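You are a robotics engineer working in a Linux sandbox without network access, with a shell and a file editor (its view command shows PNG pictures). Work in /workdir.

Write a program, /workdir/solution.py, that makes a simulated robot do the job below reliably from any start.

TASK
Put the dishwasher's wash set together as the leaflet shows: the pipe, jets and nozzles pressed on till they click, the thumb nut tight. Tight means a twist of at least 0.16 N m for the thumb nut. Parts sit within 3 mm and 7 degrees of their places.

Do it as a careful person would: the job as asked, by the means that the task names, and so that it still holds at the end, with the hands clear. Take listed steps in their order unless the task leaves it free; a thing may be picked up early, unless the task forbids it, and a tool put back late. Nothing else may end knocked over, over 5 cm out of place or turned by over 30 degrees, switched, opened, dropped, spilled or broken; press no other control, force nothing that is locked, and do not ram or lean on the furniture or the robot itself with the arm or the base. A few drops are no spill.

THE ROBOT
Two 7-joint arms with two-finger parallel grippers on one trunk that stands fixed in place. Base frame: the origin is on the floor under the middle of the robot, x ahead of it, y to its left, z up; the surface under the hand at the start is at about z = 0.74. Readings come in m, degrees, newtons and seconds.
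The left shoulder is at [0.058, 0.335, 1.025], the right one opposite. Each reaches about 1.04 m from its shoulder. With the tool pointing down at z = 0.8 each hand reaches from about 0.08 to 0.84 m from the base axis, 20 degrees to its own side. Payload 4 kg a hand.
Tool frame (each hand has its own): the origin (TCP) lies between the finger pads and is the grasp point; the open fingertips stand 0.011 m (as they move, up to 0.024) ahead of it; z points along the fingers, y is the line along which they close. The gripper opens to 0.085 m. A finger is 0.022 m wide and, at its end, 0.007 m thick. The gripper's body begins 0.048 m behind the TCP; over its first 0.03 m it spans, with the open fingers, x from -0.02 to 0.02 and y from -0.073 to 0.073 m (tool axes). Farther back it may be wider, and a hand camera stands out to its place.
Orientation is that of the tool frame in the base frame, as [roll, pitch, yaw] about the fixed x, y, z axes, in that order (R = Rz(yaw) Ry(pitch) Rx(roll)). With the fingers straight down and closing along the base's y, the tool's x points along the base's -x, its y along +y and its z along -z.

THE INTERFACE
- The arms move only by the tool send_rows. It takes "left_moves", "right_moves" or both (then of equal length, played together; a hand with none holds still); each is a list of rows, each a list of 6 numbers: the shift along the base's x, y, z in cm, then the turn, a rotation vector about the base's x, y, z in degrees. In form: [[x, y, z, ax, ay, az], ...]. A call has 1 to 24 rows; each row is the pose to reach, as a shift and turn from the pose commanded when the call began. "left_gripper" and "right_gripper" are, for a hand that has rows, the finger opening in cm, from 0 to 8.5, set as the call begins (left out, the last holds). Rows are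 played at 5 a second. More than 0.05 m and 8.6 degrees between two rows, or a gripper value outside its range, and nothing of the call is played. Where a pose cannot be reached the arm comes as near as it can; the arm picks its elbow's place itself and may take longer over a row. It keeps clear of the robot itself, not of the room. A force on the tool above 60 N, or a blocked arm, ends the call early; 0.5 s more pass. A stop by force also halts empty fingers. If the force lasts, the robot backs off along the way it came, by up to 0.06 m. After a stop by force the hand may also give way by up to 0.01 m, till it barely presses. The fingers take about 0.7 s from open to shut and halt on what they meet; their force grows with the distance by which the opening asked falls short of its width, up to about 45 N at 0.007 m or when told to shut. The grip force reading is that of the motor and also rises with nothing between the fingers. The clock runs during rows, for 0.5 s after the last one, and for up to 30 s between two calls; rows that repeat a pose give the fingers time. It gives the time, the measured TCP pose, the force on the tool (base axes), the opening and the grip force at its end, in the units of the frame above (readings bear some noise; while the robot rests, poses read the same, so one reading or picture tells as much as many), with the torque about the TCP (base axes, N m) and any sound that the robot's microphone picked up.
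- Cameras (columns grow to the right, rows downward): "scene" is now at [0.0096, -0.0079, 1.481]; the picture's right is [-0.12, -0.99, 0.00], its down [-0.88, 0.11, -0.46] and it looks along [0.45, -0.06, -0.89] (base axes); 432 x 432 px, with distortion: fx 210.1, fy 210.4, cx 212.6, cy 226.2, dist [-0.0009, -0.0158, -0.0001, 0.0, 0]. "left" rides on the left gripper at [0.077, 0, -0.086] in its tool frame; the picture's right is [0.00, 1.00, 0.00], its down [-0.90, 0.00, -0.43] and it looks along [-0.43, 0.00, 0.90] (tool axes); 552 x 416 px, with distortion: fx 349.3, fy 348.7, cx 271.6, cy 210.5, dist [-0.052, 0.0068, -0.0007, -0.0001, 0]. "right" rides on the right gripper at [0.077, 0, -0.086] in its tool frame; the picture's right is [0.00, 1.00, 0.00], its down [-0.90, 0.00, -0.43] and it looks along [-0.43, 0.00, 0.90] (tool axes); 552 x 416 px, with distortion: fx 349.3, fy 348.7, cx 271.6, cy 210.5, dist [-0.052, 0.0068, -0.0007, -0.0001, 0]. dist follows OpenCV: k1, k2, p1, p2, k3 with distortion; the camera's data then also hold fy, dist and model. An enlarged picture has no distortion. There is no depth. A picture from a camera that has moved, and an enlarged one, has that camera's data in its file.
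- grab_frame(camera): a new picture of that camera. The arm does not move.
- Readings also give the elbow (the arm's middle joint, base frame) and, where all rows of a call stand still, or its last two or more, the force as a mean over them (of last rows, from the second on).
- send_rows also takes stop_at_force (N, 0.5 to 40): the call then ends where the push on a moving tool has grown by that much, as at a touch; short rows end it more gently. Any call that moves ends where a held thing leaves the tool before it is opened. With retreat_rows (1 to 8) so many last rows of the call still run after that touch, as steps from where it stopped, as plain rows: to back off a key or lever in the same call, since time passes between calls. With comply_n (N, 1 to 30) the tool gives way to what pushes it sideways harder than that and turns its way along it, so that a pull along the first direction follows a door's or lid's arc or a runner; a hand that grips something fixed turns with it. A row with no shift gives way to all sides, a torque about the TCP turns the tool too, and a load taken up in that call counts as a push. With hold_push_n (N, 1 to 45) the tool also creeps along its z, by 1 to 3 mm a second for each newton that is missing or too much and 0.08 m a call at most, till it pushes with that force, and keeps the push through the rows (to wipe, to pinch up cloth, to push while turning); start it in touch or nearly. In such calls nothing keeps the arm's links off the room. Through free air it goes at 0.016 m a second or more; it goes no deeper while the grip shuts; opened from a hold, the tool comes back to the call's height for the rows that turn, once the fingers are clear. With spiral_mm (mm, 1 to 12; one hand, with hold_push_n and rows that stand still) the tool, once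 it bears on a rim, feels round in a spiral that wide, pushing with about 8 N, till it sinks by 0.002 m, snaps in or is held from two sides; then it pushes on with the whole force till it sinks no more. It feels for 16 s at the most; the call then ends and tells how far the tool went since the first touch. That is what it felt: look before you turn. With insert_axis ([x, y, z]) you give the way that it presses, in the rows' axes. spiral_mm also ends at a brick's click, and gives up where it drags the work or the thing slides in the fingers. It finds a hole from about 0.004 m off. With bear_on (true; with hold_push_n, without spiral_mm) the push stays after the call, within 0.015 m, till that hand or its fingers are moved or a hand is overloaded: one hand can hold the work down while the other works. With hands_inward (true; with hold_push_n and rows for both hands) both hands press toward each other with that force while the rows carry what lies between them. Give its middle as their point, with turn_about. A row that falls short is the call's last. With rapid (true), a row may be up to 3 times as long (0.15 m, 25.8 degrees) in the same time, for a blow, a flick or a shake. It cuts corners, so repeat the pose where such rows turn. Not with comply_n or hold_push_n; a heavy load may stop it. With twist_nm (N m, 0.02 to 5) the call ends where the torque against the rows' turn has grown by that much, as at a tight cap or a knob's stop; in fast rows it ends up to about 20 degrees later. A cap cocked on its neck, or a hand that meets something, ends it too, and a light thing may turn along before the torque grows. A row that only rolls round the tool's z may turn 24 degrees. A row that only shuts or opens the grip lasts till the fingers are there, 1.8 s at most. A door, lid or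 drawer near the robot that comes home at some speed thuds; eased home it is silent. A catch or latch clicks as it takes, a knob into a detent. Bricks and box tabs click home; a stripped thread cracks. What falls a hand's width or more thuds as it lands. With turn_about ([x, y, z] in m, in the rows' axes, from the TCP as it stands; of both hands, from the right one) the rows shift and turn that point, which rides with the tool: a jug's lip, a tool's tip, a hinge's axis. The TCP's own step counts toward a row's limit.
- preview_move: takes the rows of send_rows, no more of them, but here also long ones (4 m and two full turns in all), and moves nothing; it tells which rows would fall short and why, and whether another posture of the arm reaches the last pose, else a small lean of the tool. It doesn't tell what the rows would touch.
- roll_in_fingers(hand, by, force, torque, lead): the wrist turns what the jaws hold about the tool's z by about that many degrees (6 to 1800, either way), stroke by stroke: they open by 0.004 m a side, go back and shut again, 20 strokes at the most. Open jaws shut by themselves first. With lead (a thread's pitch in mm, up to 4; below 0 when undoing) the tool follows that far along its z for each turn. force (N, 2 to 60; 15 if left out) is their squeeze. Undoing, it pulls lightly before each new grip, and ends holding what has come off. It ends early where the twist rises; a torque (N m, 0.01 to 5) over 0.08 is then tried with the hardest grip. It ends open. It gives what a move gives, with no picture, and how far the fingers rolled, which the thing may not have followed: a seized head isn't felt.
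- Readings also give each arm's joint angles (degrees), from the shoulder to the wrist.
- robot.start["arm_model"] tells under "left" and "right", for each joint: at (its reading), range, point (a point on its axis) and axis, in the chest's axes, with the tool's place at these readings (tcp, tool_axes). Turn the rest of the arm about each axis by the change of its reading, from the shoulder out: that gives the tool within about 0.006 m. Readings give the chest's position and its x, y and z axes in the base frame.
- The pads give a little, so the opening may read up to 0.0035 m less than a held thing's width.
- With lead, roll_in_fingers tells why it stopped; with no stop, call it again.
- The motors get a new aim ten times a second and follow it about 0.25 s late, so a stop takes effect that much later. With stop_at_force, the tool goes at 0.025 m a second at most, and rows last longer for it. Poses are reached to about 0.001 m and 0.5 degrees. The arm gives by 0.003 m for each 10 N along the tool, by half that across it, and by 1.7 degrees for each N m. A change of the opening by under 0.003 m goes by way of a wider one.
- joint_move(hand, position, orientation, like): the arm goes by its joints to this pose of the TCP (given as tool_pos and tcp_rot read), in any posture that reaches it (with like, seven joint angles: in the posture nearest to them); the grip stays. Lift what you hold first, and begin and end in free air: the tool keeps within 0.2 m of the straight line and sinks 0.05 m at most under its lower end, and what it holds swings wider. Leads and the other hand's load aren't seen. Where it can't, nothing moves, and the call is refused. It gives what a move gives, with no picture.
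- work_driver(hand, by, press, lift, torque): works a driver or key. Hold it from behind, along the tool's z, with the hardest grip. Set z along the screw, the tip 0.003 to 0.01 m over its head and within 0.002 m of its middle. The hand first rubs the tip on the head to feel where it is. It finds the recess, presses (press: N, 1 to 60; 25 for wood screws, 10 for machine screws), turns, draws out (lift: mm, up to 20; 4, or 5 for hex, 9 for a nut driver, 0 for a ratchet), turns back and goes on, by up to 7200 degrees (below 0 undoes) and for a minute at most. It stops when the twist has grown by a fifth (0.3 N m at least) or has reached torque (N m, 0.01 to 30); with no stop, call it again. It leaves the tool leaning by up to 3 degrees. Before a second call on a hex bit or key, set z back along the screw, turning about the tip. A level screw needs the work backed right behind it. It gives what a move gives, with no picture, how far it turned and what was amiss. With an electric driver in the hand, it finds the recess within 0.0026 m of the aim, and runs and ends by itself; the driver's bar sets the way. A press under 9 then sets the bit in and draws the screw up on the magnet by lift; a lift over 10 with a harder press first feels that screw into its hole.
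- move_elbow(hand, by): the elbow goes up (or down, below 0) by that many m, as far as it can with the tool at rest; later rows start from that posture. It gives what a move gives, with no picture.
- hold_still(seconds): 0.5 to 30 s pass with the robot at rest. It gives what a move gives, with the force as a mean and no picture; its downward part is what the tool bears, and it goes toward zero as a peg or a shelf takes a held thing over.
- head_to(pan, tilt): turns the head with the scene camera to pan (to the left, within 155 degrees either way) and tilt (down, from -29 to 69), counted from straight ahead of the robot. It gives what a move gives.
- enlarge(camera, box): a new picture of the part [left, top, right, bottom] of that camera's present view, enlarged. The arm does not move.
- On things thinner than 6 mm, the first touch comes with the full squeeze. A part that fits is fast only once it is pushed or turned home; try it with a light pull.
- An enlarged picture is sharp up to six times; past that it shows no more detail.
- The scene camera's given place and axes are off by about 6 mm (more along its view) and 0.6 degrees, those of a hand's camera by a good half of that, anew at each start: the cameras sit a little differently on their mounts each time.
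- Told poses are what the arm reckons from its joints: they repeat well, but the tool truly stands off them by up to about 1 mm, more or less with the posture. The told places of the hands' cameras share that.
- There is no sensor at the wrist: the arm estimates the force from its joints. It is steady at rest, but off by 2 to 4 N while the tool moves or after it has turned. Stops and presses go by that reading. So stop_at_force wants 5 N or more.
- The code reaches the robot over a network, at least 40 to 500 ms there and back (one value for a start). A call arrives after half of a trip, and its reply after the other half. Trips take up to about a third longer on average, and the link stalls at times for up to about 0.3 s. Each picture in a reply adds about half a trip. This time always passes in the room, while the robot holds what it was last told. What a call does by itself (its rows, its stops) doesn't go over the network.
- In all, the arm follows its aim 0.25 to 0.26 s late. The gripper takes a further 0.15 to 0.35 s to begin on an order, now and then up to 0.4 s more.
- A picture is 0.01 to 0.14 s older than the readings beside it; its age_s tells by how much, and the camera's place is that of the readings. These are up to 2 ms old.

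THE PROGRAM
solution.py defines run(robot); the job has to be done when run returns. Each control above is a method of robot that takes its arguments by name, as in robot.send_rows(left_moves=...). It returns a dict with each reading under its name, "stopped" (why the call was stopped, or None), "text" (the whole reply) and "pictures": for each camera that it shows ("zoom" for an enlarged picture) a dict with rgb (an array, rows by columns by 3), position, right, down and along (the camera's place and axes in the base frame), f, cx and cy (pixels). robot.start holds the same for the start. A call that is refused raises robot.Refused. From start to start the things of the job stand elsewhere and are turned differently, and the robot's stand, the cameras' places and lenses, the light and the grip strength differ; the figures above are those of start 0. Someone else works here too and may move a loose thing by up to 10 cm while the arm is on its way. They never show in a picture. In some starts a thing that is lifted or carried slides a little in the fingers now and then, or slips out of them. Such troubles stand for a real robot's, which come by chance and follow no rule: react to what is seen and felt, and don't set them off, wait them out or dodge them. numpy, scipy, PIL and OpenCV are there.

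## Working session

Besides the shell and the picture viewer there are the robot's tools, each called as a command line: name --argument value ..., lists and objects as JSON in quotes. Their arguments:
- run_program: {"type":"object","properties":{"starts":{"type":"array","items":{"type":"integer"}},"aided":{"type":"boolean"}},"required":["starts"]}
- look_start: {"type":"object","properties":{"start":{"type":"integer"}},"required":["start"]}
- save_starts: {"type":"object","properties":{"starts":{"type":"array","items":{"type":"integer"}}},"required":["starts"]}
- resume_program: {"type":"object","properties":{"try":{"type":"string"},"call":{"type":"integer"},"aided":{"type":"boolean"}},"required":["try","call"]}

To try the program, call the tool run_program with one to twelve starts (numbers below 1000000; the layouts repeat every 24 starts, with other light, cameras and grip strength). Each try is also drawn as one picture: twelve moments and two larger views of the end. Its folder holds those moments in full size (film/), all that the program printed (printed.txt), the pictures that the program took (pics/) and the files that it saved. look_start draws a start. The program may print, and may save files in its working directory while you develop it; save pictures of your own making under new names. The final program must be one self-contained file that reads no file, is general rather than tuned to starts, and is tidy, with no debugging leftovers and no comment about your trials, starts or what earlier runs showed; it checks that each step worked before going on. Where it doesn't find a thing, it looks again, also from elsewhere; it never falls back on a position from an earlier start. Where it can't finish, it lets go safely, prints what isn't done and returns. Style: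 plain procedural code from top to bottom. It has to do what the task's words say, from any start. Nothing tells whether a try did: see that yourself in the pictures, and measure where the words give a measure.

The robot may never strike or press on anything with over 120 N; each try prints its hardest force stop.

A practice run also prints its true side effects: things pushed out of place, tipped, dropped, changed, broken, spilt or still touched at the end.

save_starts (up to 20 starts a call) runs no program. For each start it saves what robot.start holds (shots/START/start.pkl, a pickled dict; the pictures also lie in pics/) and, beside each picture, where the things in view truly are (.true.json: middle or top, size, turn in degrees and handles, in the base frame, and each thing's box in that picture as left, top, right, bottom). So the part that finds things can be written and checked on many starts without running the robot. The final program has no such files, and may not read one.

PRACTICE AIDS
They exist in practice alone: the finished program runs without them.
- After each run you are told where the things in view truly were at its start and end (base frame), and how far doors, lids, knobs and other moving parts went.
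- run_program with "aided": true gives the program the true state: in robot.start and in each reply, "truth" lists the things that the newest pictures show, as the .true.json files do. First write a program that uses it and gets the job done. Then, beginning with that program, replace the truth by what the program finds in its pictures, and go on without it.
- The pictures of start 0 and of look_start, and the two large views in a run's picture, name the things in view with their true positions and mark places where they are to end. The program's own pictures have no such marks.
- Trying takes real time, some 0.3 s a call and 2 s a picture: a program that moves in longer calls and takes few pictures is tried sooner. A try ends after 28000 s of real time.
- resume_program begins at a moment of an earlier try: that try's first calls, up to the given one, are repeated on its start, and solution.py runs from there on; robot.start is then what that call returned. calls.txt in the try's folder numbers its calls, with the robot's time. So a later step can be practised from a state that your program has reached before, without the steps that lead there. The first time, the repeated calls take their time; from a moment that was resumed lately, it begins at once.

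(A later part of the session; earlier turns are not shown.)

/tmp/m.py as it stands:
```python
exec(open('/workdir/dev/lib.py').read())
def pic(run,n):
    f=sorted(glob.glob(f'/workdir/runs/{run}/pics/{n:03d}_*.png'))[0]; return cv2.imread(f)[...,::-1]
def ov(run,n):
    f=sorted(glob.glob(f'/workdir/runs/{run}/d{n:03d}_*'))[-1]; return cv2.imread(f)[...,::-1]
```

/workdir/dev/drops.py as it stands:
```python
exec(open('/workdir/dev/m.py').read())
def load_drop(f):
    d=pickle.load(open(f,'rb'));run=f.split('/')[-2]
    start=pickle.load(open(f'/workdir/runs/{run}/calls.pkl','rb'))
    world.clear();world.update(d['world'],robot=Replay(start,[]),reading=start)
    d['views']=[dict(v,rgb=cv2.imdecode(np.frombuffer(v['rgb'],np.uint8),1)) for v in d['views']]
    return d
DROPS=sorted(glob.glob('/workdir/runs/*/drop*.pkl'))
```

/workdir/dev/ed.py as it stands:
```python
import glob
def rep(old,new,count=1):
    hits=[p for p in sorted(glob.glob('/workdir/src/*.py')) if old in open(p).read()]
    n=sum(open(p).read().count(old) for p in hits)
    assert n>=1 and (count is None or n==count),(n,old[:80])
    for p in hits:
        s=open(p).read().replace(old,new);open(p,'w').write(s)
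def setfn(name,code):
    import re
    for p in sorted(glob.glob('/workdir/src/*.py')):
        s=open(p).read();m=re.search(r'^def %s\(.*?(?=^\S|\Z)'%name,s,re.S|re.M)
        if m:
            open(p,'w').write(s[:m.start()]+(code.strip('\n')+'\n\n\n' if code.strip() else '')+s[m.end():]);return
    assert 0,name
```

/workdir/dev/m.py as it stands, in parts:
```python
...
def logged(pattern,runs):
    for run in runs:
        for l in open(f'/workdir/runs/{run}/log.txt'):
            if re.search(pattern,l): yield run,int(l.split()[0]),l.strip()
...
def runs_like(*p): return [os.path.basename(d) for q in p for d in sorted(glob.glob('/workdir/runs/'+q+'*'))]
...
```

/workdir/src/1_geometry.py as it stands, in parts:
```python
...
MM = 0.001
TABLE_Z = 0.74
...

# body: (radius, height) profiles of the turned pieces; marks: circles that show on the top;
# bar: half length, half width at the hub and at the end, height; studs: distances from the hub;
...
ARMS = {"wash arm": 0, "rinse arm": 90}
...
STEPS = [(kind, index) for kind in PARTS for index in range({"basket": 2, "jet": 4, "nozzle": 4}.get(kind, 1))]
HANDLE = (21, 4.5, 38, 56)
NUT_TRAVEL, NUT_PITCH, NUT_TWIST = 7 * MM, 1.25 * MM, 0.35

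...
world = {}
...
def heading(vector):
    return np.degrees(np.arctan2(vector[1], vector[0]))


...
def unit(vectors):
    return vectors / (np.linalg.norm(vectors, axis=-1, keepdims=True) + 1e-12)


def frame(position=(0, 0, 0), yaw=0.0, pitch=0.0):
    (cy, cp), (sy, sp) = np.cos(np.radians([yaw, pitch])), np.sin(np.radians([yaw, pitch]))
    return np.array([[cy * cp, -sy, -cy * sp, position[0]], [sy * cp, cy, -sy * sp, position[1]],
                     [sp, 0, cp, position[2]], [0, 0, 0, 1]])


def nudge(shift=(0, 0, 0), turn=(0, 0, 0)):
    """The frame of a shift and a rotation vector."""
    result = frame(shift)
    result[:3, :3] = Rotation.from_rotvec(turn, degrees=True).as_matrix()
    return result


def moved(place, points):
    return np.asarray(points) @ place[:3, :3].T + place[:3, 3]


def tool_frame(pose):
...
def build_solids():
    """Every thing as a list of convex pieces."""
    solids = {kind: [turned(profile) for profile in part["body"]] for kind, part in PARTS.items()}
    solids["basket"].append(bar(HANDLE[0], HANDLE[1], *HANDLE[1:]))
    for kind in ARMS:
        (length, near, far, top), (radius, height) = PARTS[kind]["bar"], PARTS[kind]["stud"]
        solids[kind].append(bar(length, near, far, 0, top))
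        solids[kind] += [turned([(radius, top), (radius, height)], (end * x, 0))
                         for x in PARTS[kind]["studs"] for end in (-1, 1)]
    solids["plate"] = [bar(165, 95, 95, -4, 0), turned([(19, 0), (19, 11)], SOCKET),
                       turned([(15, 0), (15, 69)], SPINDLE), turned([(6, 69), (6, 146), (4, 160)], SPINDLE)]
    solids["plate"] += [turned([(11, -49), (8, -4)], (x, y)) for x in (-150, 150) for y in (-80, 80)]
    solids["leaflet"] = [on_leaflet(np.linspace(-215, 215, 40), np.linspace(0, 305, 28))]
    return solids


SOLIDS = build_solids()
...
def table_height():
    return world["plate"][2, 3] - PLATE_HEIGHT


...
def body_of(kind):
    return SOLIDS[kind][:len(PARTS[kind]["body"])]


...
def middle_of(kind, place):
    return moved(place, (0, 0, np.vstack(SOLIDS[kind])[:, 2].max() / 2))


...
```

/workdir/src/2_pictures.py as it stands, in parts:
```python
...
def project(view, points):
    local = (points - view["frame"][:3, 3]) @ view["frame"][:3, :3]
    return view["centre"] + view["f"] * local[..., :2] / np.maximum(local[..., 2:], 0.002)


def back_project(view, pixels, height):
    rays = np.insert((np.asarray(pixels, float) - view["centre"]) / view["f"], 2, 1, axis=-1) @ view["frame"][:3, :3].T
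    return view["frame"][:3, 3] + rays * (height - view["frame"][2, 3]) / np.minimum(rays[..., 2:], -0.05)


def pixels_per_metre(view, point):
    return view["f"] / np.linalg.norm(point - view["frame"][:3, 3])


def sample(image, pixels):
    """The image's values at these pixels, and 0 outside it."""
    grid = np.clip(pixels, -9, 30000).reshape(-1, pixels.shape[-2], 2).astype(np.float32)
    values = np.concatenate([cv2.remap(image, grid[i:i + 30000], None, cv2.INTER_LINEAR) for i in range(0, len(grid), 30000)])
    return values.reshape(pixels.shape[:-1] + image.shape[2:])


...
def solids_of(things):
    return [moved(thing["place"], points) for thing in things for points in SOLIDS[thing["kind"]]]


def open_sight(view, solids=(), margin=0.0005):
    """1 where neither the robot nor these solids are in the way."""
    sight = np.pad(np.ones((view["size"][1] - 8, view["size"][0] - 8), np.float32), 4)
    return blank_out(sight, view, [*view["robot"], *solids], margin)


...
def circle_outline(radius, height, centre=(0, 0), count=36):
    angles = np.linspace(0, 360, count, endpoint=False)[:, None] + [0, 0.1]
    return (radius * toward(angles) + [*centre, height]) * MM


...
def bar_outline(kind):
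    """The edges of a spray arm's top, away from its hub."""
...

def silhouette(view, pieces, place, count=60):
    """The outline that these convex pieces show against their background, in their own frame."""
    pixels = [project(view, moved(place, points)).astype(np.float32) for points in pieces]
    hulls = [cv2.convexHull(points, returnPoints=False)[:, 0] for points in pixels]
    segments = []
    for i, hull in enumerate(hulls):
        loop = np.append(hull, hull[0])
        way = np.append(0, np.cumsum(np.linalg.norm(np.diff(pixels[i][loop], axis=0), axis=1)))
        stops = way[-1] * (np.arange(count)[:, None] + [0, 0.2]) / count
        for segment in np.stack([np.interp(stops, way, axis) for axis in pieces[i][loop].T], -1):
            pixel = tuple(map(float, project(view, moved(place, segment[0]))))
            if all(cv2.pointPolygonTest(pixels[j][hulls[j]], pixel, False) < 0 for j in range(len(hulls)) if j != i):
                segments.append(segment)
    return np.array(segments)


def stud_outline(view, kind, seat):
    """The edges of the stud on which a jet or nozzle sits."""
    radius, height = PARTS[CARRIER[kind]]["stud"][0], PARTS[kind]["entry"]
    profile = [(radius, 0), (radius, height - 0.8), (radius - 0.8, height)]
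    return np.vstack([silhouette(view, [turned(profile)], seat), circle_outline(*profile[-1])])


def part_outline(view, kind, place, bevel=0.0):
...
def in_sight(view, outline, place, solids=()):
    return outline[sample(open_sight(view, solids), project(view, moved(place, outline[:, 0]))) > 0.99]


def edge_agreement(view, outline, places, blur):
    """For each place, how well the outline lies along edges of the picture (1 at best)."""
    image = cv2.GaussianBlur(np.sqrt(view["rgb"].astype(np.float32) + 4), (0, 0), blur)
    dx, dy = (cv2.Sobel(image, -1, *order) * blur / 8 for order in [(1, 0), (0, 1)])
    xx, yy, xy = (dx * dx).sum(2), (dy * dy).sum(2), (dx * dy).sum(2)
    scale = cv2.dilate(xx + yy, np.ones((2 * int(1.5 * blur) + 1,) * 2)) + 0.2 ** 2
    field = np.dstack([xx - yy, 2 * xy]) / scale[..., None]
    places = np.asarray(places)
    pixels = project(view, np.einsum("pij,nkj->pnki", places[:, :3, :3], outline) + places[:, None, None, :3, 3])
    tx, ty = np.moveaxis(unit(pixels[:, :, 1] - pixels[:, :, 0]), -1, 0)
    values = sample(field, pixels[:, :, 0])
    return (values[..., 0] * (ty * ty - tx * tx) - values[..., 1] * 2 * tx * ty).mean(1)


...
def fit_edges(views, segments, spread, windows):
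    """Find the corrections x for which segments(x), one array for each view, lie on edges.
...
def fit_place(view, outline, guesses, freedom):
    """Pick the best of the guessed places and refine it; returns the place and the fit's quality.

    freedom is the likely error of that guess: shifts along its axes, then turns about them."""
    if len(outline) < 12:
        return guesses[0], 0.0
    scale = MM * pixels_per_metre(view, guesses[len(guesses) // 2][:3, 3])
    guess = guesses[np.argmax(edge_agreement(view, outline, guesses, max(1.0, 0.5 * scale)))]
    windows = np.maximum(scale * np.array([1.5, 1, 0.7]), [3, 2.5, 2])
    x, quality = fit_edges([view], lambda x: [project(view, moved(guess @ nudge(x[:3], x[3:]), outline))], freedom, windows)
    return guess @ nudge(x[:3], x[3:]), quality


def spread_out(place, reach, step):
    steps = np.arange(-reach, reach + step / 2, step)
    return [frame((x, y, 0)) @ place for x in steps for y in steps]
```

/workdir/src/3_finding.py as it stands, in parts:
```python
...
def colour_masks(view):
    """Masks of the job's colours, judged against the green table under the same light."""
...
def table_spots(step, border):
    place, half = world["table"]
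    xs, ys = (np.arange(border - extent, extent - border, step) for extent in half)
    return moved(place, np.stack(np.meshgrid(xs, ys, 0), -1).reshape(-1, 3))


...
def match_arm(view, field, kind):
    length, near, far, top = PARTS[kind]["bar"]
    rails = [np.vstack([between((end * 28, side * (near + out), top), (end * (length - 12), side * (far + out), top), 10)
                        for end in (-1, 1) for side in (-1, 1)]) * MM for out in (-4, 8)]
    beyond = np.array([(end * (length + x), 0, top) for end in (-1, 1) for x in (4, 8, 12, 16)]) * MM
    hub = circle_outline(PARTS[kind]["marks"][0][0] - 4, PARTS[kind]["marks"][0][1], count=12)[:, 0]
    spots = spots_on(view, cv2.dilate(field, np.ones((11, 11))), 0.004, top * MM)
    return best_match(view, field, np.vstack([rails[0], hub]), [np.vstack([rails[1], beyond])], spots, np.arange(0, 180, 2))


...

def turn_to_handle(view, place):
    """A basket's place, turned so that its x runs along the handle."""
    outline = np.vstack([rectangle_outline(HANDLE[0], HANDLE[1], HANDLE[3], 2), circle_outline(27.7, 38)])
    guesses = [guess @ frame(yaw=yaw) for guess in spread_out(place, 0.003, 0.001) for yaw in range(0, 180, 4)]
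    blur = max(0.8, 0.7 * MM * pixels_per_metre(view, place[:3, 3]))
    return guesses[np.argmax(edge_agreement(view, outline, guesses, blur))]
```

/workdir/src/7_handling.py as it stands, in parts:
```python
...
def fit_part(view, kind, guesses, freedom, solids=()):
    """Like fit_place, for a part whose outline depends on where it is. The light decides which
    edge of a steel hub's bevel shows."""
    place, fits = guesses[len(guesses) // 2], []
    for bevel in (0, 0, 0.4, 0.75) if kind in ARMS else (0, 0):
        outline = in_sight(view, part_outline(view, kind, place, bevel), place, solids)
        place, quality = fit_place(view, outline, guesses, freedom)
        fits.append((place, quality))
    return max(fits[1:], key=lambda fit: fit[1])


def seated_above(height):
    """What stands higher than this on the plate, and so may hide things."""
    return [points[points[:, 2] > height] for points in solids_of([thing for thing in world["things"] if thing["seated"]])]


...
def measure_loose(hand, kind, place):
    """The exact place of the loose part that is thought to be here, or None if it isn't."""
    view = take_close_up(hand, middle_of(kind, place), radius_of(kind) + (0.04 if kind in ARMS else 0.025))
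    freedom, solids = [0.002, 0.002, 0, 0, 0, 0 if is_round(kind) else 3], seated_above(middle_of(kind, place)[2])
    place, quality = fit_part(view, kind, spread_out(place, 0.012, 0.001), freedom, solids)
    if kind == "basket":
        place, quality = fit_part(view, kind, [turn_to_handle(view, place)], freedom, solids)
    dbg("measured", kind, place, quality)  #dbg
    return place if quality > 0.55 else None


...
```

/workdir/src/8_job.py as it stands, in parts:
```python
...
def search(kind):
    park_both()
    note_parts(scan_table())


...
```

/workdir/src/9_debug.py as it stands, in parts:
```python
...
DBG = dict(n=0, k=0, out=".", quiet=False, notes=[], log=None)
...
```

```bash
cd /workdir; cp -r src /workdir/data/src_ctx_a; cat > /tmp/e.py <<'E'
exec(open('/workdir/dev/ed.py').read())
import re
p='/workdir/src/1_geometry.py';s=open(p).read()
a=s.index('# body: (radius');b=s.index('ARMS = ')
s=s[:a]+'''# body: (radius, height) profiles of the turned pieces; top, underside: circles that show there;
# bar: half length, half width at the hub and at the end, height; studs: distances from the hub;
# grip: width, and height of the fingertips; entry: how far the part travels into its seat;
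# seat: how high its underside then is above the plate; rests: how it may lean when it has fallen.
PARTS = {
    "basket": dict(body=[[(19, 0), (21.3, 3), (21.3, 35)], [(27.7, 35.5), (27.7, 38.2)]], top=[(17, 38.4)],
                   colour="red", grip=(9, 42), entry=35, seat=-35, rests=(79, 143)),
    "pipe": dict(body=[[(13, 0), (13, 13)], [(16.9, 13), (16.9, 61), (16, 62)]],
                 top=[(10.3, 61.3)], underside=[(10, 0)],
                 colour="grey", grip=(34, 34), entry=10, seat=1.5, rests=(90, 180), clicks=True),
    "ring": dict(body=[[(15.2, 0), (15.9, 0.8), (15.9, 9.2), (15.2, 10)]],
                 top=[(6.3, 9.2)], underside=[(6.3, 0.8)],
                 colour="white", grip=(32, 1.5), entry=91, seat=69, rests=(90,), reversible=True),
    "wash arm": dict(body=[[(21, 0), (21, 24)]], top=[(20.25, 24), (7.1, 24)],
                     bar=(150, 16, 10.7, 16), studs=(65, 125), stud=(4.5, 23), slant=12,
                     colour="steel", grip=(42, 9), entry=81, seat=79, rests=(10, 20)),
    "jet": dict(body=[[(9.4, 0.2), (9.55, 12.6), (4.7, 17)]], top=[(2.85, 17)], underside=[(4.8, 0.8)],
                colour="blue", grip=(19, 2.5), entry=7, seat=95, rests=(90, 137, 180), clicks=True),
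    "spacer": dict(body=[[(11.3, 0), (12, 0.7), (12, 23.3), (11.3, 24)]],
                   top=[(6.3, 23.2)], underside=[(6.3, 0.8)],
                   colour="black", grip=(24, 8), entry=57, seat=103, rests=(90,), reversible=True),
    "rinse arm": dict(body=[[(16, 0), (16, 18)]], top=[(15.2, 18), (7.1, 18)],
                      bar=(140, 7, 7, 14), studs=(58, 112), stud=(3, 21), slant=25,
                      colour="steel", grip=(32, 3), entry=33, seat=127, rests=(10, 20)),
    "nozzle": dict(body=[[(6.95, 0.2), (7.09, 12.4), (3.4, 16.8)]], top=[(2.07, 16.8)], underside=[(3.3, 0.8)],
                   colour="yellow", grip=(14, 2.5), entry=7, seat=141, rests=(90, 130, 180), clicks=True),
    "nut": dict(body=[[(8.5, 0), (8.5, 5)], [(14.5, 5), (14.5, 15), (13.8, 15.6)]],
                top=[(14, 15.5), (4.35, 15.6)], underside=[(8.5, 0), (4.35, 0)],
                colour="yellow", grip=(29, 5), entry=7, seat=153, rests=(40, 90, 180)),
}
'''+s[b:]
open(p,'w').write(s)
rep('HANDLE = (21, 4.5, 38, 56)\n','')
rep('''solids["basket"].append(bar(HANDLE[0], HANDLE[1], *HANDLE[1:]))''','''solids["basket"].append(np.vstack([bar(21.3, 4, 4, 38, 54.5), bar(19.8, 2.5, 2.5, 54.5, 56)]))''')
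rep('''PARTS[kind]["marks"][0][0] - 4, PARTS[kind]["marks"][0][1]''','''PARTS[kind]["top"][0][0] - 4, PARTS[kind]["top"][0][1]''')
setfn('nudge','''
def nudge(shift=(0, 0, 0), turn=(0, 0, 0)):
    """The frame of a shift and a rotation vector, or the frames of many."""
    result = np.zeros(np.shape(turn)[:-1] + (4, 4)) + np.eye(4)
    result[..., :3, :3], result[..., :3, 3] = Rotation.from_rotvec(turn, degrees=True).as_matrix(), shift
    return result


def lean_of(place):
    return np.degrees(np.arccos(np.clip(place[2, 2], -1, 1)))
''')
setfn('silhouette','''
def silhouette(view, pieces, place, count=60):
    """The outline that these convex pieces show against their background, in their own frame."""
    edges = []
    for piece in pieces:
        pixels = project(view, moved(place, piece)).astype(np.float32)
        hull = cv2.convexHull(pixels, returnPoints=False)[:, 0]
        loop = np.append(hull, hull[0])
        way = np.append(0, np.cumsum(np.linalg.norm(np.diff(pixels[loop], axis=0), axis=1)))
        stops = way[-1] * (np.arange(count)[:, None] + [0, 0.2]) / count
        outline = np.stack([np.interp(stops, way, axis) for axis in piece[loop].T], -1)
        edges.append(clear_of(view, outline, place, [other for other in pieces if other is not piece]))
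    return np.vstack(edges)


def clear_of(view, outline, place, pieces):
    """The segments of a part's outline that these pieces of it don't overlap in the picture."""
    for piece in pieces:
        hull = cv2.convexHull(project(view, moved(place, piece)).astype(np.float32))
        pixels = project(view, moved(place, outline[:, 0])).tolist()
        outline = outline[np.array([cv2.pointPolygonTest(hull, pixel, False) for pixel in pixels]) < 0]
    return outline
''')
setfn('part_outline','''
def face_outline(view, kind, place, bevel=0.0):
    """The circles on that end of a part which faces the camera."""
    rise = unit(moved(np.linalg.inv(place), view["frame"][:3, 3]))[2]
    circles = PARTS[kind]["top"] if rise > 0.3 else PARTS[kind].get("underside", []) if rise < -0.3 else []
    edges = [circle_outline(r + side * bevel, z - bevel) for (r, z), side in zip(circles, (1, -1))]
    return np.reshape(edges, (-1, 2, 3))


def part_outline(view, kind, place, bevel=0.0):
    """The edges of a part that can be relied on; the sides of steel parts mirror their surroundings."""
    face = face_outline(view, kind, place, bevel)
    if kind in ARMS:
        return np.vstack([bar_outline(kind)[::3], face])
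    if kind == "basket" and lean_of(place) < 45:
        handle = SOLIDS[kind][-1:]
        face = np.vstack([clear_of(view, face, place, handle), silhouette(view, handle, place)])
    return np.vstack([silhouette(view, body_of(kind), place), face])
''')
setfn('edge_agreement','''
def edge_field(view, blur):
    """How sharply each pixel lies on an edge, as a vector at twice the angle of the edge's normal."""
    image = cv2.GaussianBlur(np.sqrt(view["rgb"].astype(np.float32) + 4), (0, 0), blur)
    dx, dy = (cv2.Sobel(image, -1, *order) * blur / 8 for order in [(1, 0), (0, 1)])
    xx, yy, xy = (dx * dx).sum(2), (dy * dy).sum(2), (dx * dy).sum(2)
    scale = cv2.dilate(xx + yy, np.ones((2 * int(1.5 * blur) + 1,) * 2)) + 0.2 ** 2
    return np.dstack([xx - yy, 2 * xy]) / scale[..., None]


def edge_agreement(view, field, outline, places):
    """For each place, how well the outline lies along edges of the picture (1 at best)."""
    scores = []
    for some in np.array_split(np.asarray(places), 1 + len(places) // 2000):
        points = outline.reshape(-1, 3) @ some[:, :3, :3].transpose(0, 2, 1) + some[:, None, :3, 3]
        pixels = project(view, points).reshape(len(some), -1, 2, 2)
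        tx, ty = np.moveaxis(unit(pixels[:, :, 1] - pixels[:, :, 0]), -1, 0)
        values = sample(field, pixels[:, :, 0])
        scores.append((values[..., 0] * (ty * ty - tx * tx) - values[..., 1] * 2 * tx * ty).mean(1))
    return np.concatenate(scores)
''')
rep('edge_agreement(view, outline, guesses, max(1.0, 0.5 * scale))','edge_agreement(view, edge_field(view, max(1.0, 0.5 * scale)), outline, guesses)')
setfn('turn_to_handle','''
def turn_to_handle(view, place):
    """A basket's place, turned so that its x runs along the handle."""
    field = edge_field(view, max(0.8, 0.7 * MM * pixels_per_metre(view, place[:3, 3])))
    guesses = [spread_out(place @ frame(yaw=yaw), 0.003, 0.001) for yaw in range(0, 180, 3)]
    scores = np.array([edge_agreement(view, field, part_outline(view, "basket", some[0]), some) for some in guesses])
    return np.reshape(guesses, (-1, 4, 4))[scores.argmax()]


# ---------------------------------------------------------------- finding a part that has strayed

def resting_places(kind):
    """The ways a part may stand or lie on level ground, with its middle above the origin."""
    places = []
    for lean in (0, *PARTS[kind]["rests"]):
        place = frame(pitch=lean)
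        lowest = moved(place, np.vstack(body_of(kind))).min(0)[2] - 0.14 * np.sin(np.radians(lean)) * (kind in ARMS)
        place = frame((-middle_of(kind, place)[0], 0, -lowest)) @ place
        places += [frame(yaw=yaw) @ place for yaw in range(0, 360, 15 if lean % 180 or kind in ARMS else 360)]
    return np.array(places)


def ground_spots(step):
    """Spots all over the table and the plate."""
    xs, ys = np.arange(-0.165, 0.166, step), np.arange(-0.095, 0.096, step)
    table = table_spots(step, 0.003) + [0, 0, table_height() - TABLE_Z]
    return np.vstack([table, moved(world["plate"], np.stack(np.meshgrid(xs, ys, 0), -1).reshape(-1, 3))])


def with_clues(view, kind):
    """The view with a mask of what no known thing accounts for, and one of the part's colour there."""
    known = solids_of(world["things"])[1:]
    unknown, masks = open_sight(view, known, 0.001), colour_masks(view)
    return dict(view, unknown=unknown, colour=unknown * (masks[PARTS[kind]["colour"]] if masks else 1))


def likeness(view, kind, places, blur, whole=True):
    """For each place, how much the picture there looks like this part; of an arm, the whole or the hub."""
    field = edge_field(view, blur) * view["unknown"][..., None]
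    eyes = unit(np.einsum("pji,pj->pi", places[:, :3, :3], view["frame"][:3, 3] - places[:, :3, 3]))
    if kind not in ARMS:
        places = places @ nudge(turn=np.outer(heading(eyes.T), (0, 0, 1)))
    sides, scores = np.round(np.degrees(np.arcsin(eyes[:, 2])) / 5), np.zeros(len(places))
    for side in np.unique(sides):
        some = places[sides == side]
        place = some[len(some) // 2]
        body = silhouette(view, body_of(kind), place, 30) if kind not in ARMS else bar_outline(kind)[:999 * whole:4]
        outline = np.vstack([body, face_outline(view, kind, place)[::3]])
        scores[sides == side] = edge_agreement(view, field, outline, some) if len(outline) else 0
    core = np.vstack(body_of(kind))[::23]
    core = 0.8 * core + 0.2 * core.mean(0)
    share = sample(view["colour"], project(view, core @ places[:, :3, :3].transpose(0, 2, 1) + places[:, None, :3, 3]))
    return scores * np.minimum(1, 0.1 + 1.3 * share.mean(1))


def spot_stray(view, kind, ruled_out):
    """The score and the middle of what looks most like a stray part of this kind in the view."""
    spots, rests = ground_spots(0.002), resting_places(kind)[::24 if kind in ARMS else 1]
    for point in ruled_out:
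        spots = spots[np.linalg.norm((spots - point)[:, :2], axis=1) > 0.015]
    eye = view["frame"][:3, 3]
    crossing = spots + (eye - spots) * ((world["plate"][2, 3] - spots[:, 2]) / (eye - spots)[:, 2])[:, None]
    covered = (np.abs(moved(np.linalg.inv(world["plate"]), crossing)[:, :2]) < [0.16, 0.09]).all(1)
    spots, places = spots[~covered | (spots[:, 2] > table_height() + 0.02)], []
    colour = cv2.blur(view["colour"], (11, 11))
    for rest in rests:
        likely = spots[sample(colour, project(view, spots[:, None] + middle_of(kind, rest)))[:, 0] > 0.3]
        places.append(nudge(likely, 0 * likely) @ rest if len(likely) else np.zeros((0, 4, 4)))
    places = np.vstack(places)
    if not len(places):
        return 0.0, None
    scores = likeness(view, kind, places, 1.5, False)
    return scores.max(), middle_of(kind, places[scores.argmax()])
''')
E
python /tmp/e.py; cat > /tmp/t.py <<'E'
exec(open('/workdir/dev/drops.py').read())
import time
for i,f in enumerate(DROPS):
    d=load_drop(f);kind,index,new=d['tag']
    name=new[0]['name'];T=np.array([t['centre'] for t in d['truth'] if t['name']==name]);t0=time.time();out=[]
    for v in d['views']:
        if v['camera']!='scene' and v['f']>500: continue
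        w=with_clues(v,kind);s,m=spot_stray(w,kind,[])
        if m is None: out.append('-');continue
        e=np.linalg.norm(T-m,axis=1).min()*1000
        out.append('%.2f%s'%(s,'' if e<8 else '(X%.0f)'%e))
    print(i,kind,new[0]['tilt'],*out,'%.1fs'%((time.time()-t0)/len(out)))
E
python /tmp/t.py
```

```text
0 basket 142 0.65 0.66 0.47 0.55 0.63 0.63 0.73 2.5s
1 basket 0 0.34(X31) 0.64 0.49(X33) 0.53 0.33(X31) 0.33(X31) 0.72 2.7s
2 pipe 0 0.51 0.40 0.44 0.53 0.50 0.43 0.53 7.3s
3 ring 0 0.53 0.58 0.65 0.62 0.64 0.68 0.66 4.1s
4 pipe 90 0.43 0.27(X207) 0.30(X191) 0.30(X337) 0.42 0.40 0.38 6.7s
5 ring 180 0.67 0.65 0.66 0.64 0.34(X12) 0.71 0.57 4.3s
6 wash arm 0 0.50 0.40(X116) 0.51 0.54 0.58 0.51 0.40(X186) 0.4s
7 jet 90 - - - - - 1.8s
8 jet 0 0.59 0.38 0.61 0.65 0.69 0.67 - 1.5s
9 jet 137 0.53 0.69 0.69 0.66 0.68 0.62 0.71 1.8s
10 jet 0 0.64 0.63 0.61 0.71 0.74 0.67 0.68 1.4s
11 spacer 180 0.45 0.18(X262) 0.36 0.42 0.40 0.43 0.12(X661) 1.0s
12 rinse arm 161 0.32(X128) 0.35(X129) 0.42(X37) 0.40(X43) 0.26(X9) 0.34(X21) 0.34(X44) 0.5s
13 jet 90 0.34 0.53 0.56 0.61 0.46 0.52 0.56 2.0s
14 jet 0 - 0.60 0.58 0.74 0.79 0.80 0.68 2.0s
15 jet 137 0.59 0.77 0.62 0.63 0.67 1.9s
16 spacer 90 0.34(X535) 0.29(X501) 0.31(X536) 0.14(X371) 0.42 0.47 0.55 1.1s
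17 rinse arm 0 0.60 0.49 0.51 0.43 0.52 0.30(X139) 0.5s
18 nozzle 90 - 0.60(X52) 0.51(X56) 0.60(X61) 0.68 0.60 0.30 2.0s
19 nozzle 90 0.65(X53) 0.58(X60) 0.52(X56) 0.69 0.61 0.70 0.60 2.6s
20 nozzle 2 - 0.60(X60) 0.50(X55) 0.66 0.20 0.43 0.60 2.6s
```

```bash
cd /workdir; cat >> src/3_finding.py <<'E'
def guess_pose(views, kind, middles):
    """The place, with its middle near one of these points, at which the part best explains all views."""
    chance, rests = np.random.default_rng(0), resting_places(kind)
    centring = frame(middle_of(kind, frame()))
    leans = np.round([lean_of(rest) for rest in rests])
    weights = 1 / np.sqrt((leans[:, None] == leans).sum(1))
    families = chance.choice(len(rests), 30000, p=weights / weights.sum())
    places = rests[families]
    places[:, :3, 3] = chance.choice(middles, len(places))
    for size in (1, 0.7, 0.5, 0.3, 0.2, 0.12):
        noise = size * chance.normal(size=(2, len(places), 3))
        places = places @ nudge(0.002 * noise[0], (4 if kind in ARMS else 8) * noise[1])
        blurs = [1 + 0.001 * size * pixels_per_metre(view, middles[0]) for view in views]
        scores = sum(likeness(view, kind, places @ np.linalg.inv(centring), blur) for view, blur in zip(views, blurs))
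        ranked = np.argsort(-scores)
        best = places[ranked[0]] @ np.linalg.inv(centring)
        keep = np.repeat(np.concatenate([ranked[leans[families[ranked]] == lean][:25] for lean in set(leans)]), 50)
        places, families = places[keep], families[keep]
    return best


def fit_pose(views, kind, middle):
    """The exact place of a part that lies near this point in any way, and the fit's quality."""
    place = guess_pose(views, kind, [middle])
    if PARTS[kind].get("reversible") and lean_of(place) > 90:
        place = place @ frame(2 * middle_of(kind, frame()), pitch=180)
    if kind == "basket" and lean_of(place) < 45:
        place = turn_to_handle(views[0], place)
    outlines = [in_sight(view, part_outline(view, kind, place), place, seated_above(middle[2] + 0.02)) for view in views]

    def segments(x):
        return [project(view, moved(place @ nudge(x[:3], x[3:]), outline)) for view, outline in zip(views, outlines)]

    windows = np.maximum(MM * pixels_per_metre(views[0], middle) * np.array([1.5, 1.2, 1]), [3, 2.5, 2])
    x, quality = fit_edges(views, segments, [0.001] * 3 + [3] * 3, windows)
    return place @ nudge(x[:3], x[3:]), quality


E
cat > /tmp/t.py <<'E'
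exec(open('/workdir/dev/drops.py').read())
import time
for i,f in enumerate(DROPS):
    d=load_drop(f);kind,index,new=d['tag'];V=d['views']
    if len(V)<8: continue
    t=new[0];t0=time.time();DBG['n']=i
    others=[np.array(x['centre']) for x in d['truth'] if x['name']==t['name'] and x['centre']!=t['centre']]
    for v in V[1:-5]+[V[-1]]:
        w=with_clues(v,kind);s,m=spot_stray(w,kind,others)
        if s>.33: break
    ray=np.vstack([back_project(w,project(w,m),z) for z in table_height()+np.arange(0,.23,.001)])
    p=guess_pose([w,with_clues(V[-5],kind),with_clues(V[-3],kind)],kind,ray);e1=(middle_of(kind,p)-t['centre'])*1000;l1=lean_of(p)
    p,q=fit_pose([with_clues(V[k],kind) for k in ((-5,-3) if kind in ARMS else (-4,-2))],kind,middle_of(kind,p))
    print(i,kind,t['tilt'],'| %.2f'%s,e1.round(),round(l1),'|',((middle_of(kind,p)-t['centre'])*1000).round(1),round(lean_of(p),1),'q %.2f'%q,'%.0fs'%(time.time()-t0))
E
python /tmp/t.py
```

```text
0 basket 142 | 0.66 [-1.  0. -1.] 145 | [-1.1  0.1 -1.9] 142.5 q 0.94 10s
1 basket 0 | 0.45 [-1. -0. 17.] 178 | [-0.4  0.1 17.9] 177.5 q 0.99 11s
2 pipe 0 | 0.40 [-2.  1. -2.] 3 | [-0.6  1.5 -4.6] 2.4 q 0.89 17s
3 ring 0 | 0.58 [-1. -1.  0.] 2 | [-0.8 -0.6 -1.9] 2.3 q 0.99 13s
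4 pipe 90 | 0.38 [-0.  0.  2.] 90 | [0.  0.4 1.9] 89.4 q 0.86 52s
5 ring 180 | 0.65 [ 0. -0. -0.] 6 | [ 0.  -0.1  0.7] 3.6 q 0.94 10s
6 wash arm 0 | 0.40 [-92.  16.  36.] 13 | [-93.1  19.4  33. ] 5.5 q 0.36 6s
8 jet 0 | 0.38 [-0. -1.  0.] 2 | [-0.3 -0.3  0.8] 0.4 q 1.00 6s
9 jet 137 | 0.69 [ 0. -1.  1.] 134 | [-0.1 -0.5  1.7] 135.7 q 1.00 6s
10 jet 0 | 0.56 [-0.  0. -2.] 3 | [-0.4  0.4 -5.7] 2.2 q 1.00 6s
11 spacer 180 | 0.36 [ 3.  1. -2.] 14 | [0.4 0.4 2.3] 0.6 q 0.79 5s
12 rinse arm 161 | 0.35 [-26. 122. -32.] 21 | [-24.  123.2 -35.9] 18.7 q 0.61 5s
13 jet 90 | 0.53 [-0.  0. -1.] 89 | [-0.3  0.3  1.7] 89.1 q 1.00 4s
14 jet 0 | 0.74 [-0. -0.  0.] 1 | [ 0.6 -0.2 -1.4] 1.0 q 1.00 9s
16 spacer 90 | 0.55 [ 3.  3. -5.] 97 | [-0.5  0.1 -4.5] 89.6 q 0.82 7s
17 rinse arm 0 | 0.49 [-1. -0. -2.] 0 | [-0.8 -0.7  1. ] 0.5 q 0.77 5s
18 nozzle 90 | 0.60 [-0. -1. -2.] 87 | [-0.2 -0.6 -0.7] 84.4 q 1.00 6s
19 nozzle 90 | 0.58 [ 72. -43.   1.] 89 | [ 72.3 -40.7   4.4] 17.0 q 0.00 6s
20 nozzle 2 | 0.58 [  47. -218. -151.] 140 | [  47.4 -214.8 -147.4] 17.0 q 0.00 6s
```

```bash
cd /workdir; cat > /tmp/t.py <<'E'
exec(open('/workdir/dev/m.py').read())
import collections
for key in ('measured','held','seated'):
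    Q=collections.defaultdict(list)
    for run,n,l in logged(r'^\d+ \d+ %s '%key,runs_like('017','018','019')):
        k=re.search(key+r' ([a-z ]+) [<(]',l).group(1);Q[k].append(float(l.split()[-1]))
    print(key);[print('  ',k,len(v),sorted(v)[:7],np.median(v)) for k,v in Q.items()]
E
python /tmp/t.py
```

```text
measured
   basket 48 [0.621, 0.644, 0.659, 0.682, 0.726, 0.795, 0.818] 0.918
   pipe 23 [0.896, 0.906, 0.906, 0.908, 0.909, 0.917, 0.927] 0.948
   ring 21 [0.99, 0.99, 1.0, 1.0, 1.0, 1.0, 1.0] 1.0
   wash arm 29 [0.315, 0.494, 0.58, 0.796, 0.826, 0.844, 0.857] 0.914
   jet 74 [0.74, 0.76, 0.771, 0.771, 0.833, 0.938, 0.948] 1.0
   spacer 16 [0.896, 0.927, 0.927, 0.958, 0.958, 0.969, 0.969] 0.974
   rinse arm 17 [0.483, 0.725, 0.776, 0.797, 0.85, 0.857, 0.86] 0.9
   nozzle 63 [1.0, 1.0, 1.0, 1.0, 1.0, 1.0, 1.0] 1.0
   nut 9 [0.833, 0.871, 0.917, 0.917, 0.932, 0.932, 0.939] 0.932
held
   basket 42 [0.652, 0.727, 0.766, 0.785, 0.805, 0.833, 0.85] 0.9025000000000001
   pipe 18 [0.747, 0.857, 0.911, 0.959, 0.96, 0.963, 0.975] 0.9864999999999999
   ring 18 [0.925, 0.949, 0.96, 0.961, 0.963, 0.974, 0.975] 0.987
   wash arm 17 [0.562, 0.757, 0.838, 0.875, 0.917, 0.918, 0.918] 0.933
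   jet 63 [0.683, 0.707, 0.735, 0.903, 0.918, 0.931, 0.944] 1.0
   spacer 14 [0.844, 0.868, 0.892, 0.908, 0.97, 0.985, 1.0] 1.0
   rinse arm 14 [0.662, 0.821, 0.841, 0.927, 0.927, 0.929, 0.94] 0.9415
   nozzle 240 [0.609, 0.711, 0.886, 0.886, 0.9, 0.901, 0.914] 1.0
   nut 9 [0.875, 0.959, 0.971, 0.971, 0.99, 0.99, 1.0] 0.99
seated
   basket 42 [0.78, 0.783, 0.788, 0.795, 0.806, 0.809, 0.816] 0.844
   pipe 18 [0.85, 0.866, 0.869, 0.87, 0.891, 0.899, 0.899] 0.9484999999999999
   ring 18 [0.761, 0.776, 0.785, 0.803, 0.833, 0.849, 0.851] 0.8714999999999999
   wash arm 17 [0.237, 0.782, 0.79, 0.797, 0.81, 0.835, 0.838] 0.875
   jet 59 [0.979, 0.979, 0.99, 0.99, 0.99, 0.99, 0.99] 1.0
   spacer 14 [0.824, 0.838, 0.853, 0.891, 0.894, 0.908, 0.912] 0.9165000000000001
   rinse arm 14 [0.855, 0.859, 0.873, 0.887, 0.89, 0.892, 0.917] 0.922
   nozzle 49 [0.0, 0.552, 0.865, 0.948, 0.958, 0.969, 0.979] 1.0
   nut 141 [0.318, 0.333, 0.341, 0.4, 0.4, 0.811, 0.811] 0.924
```

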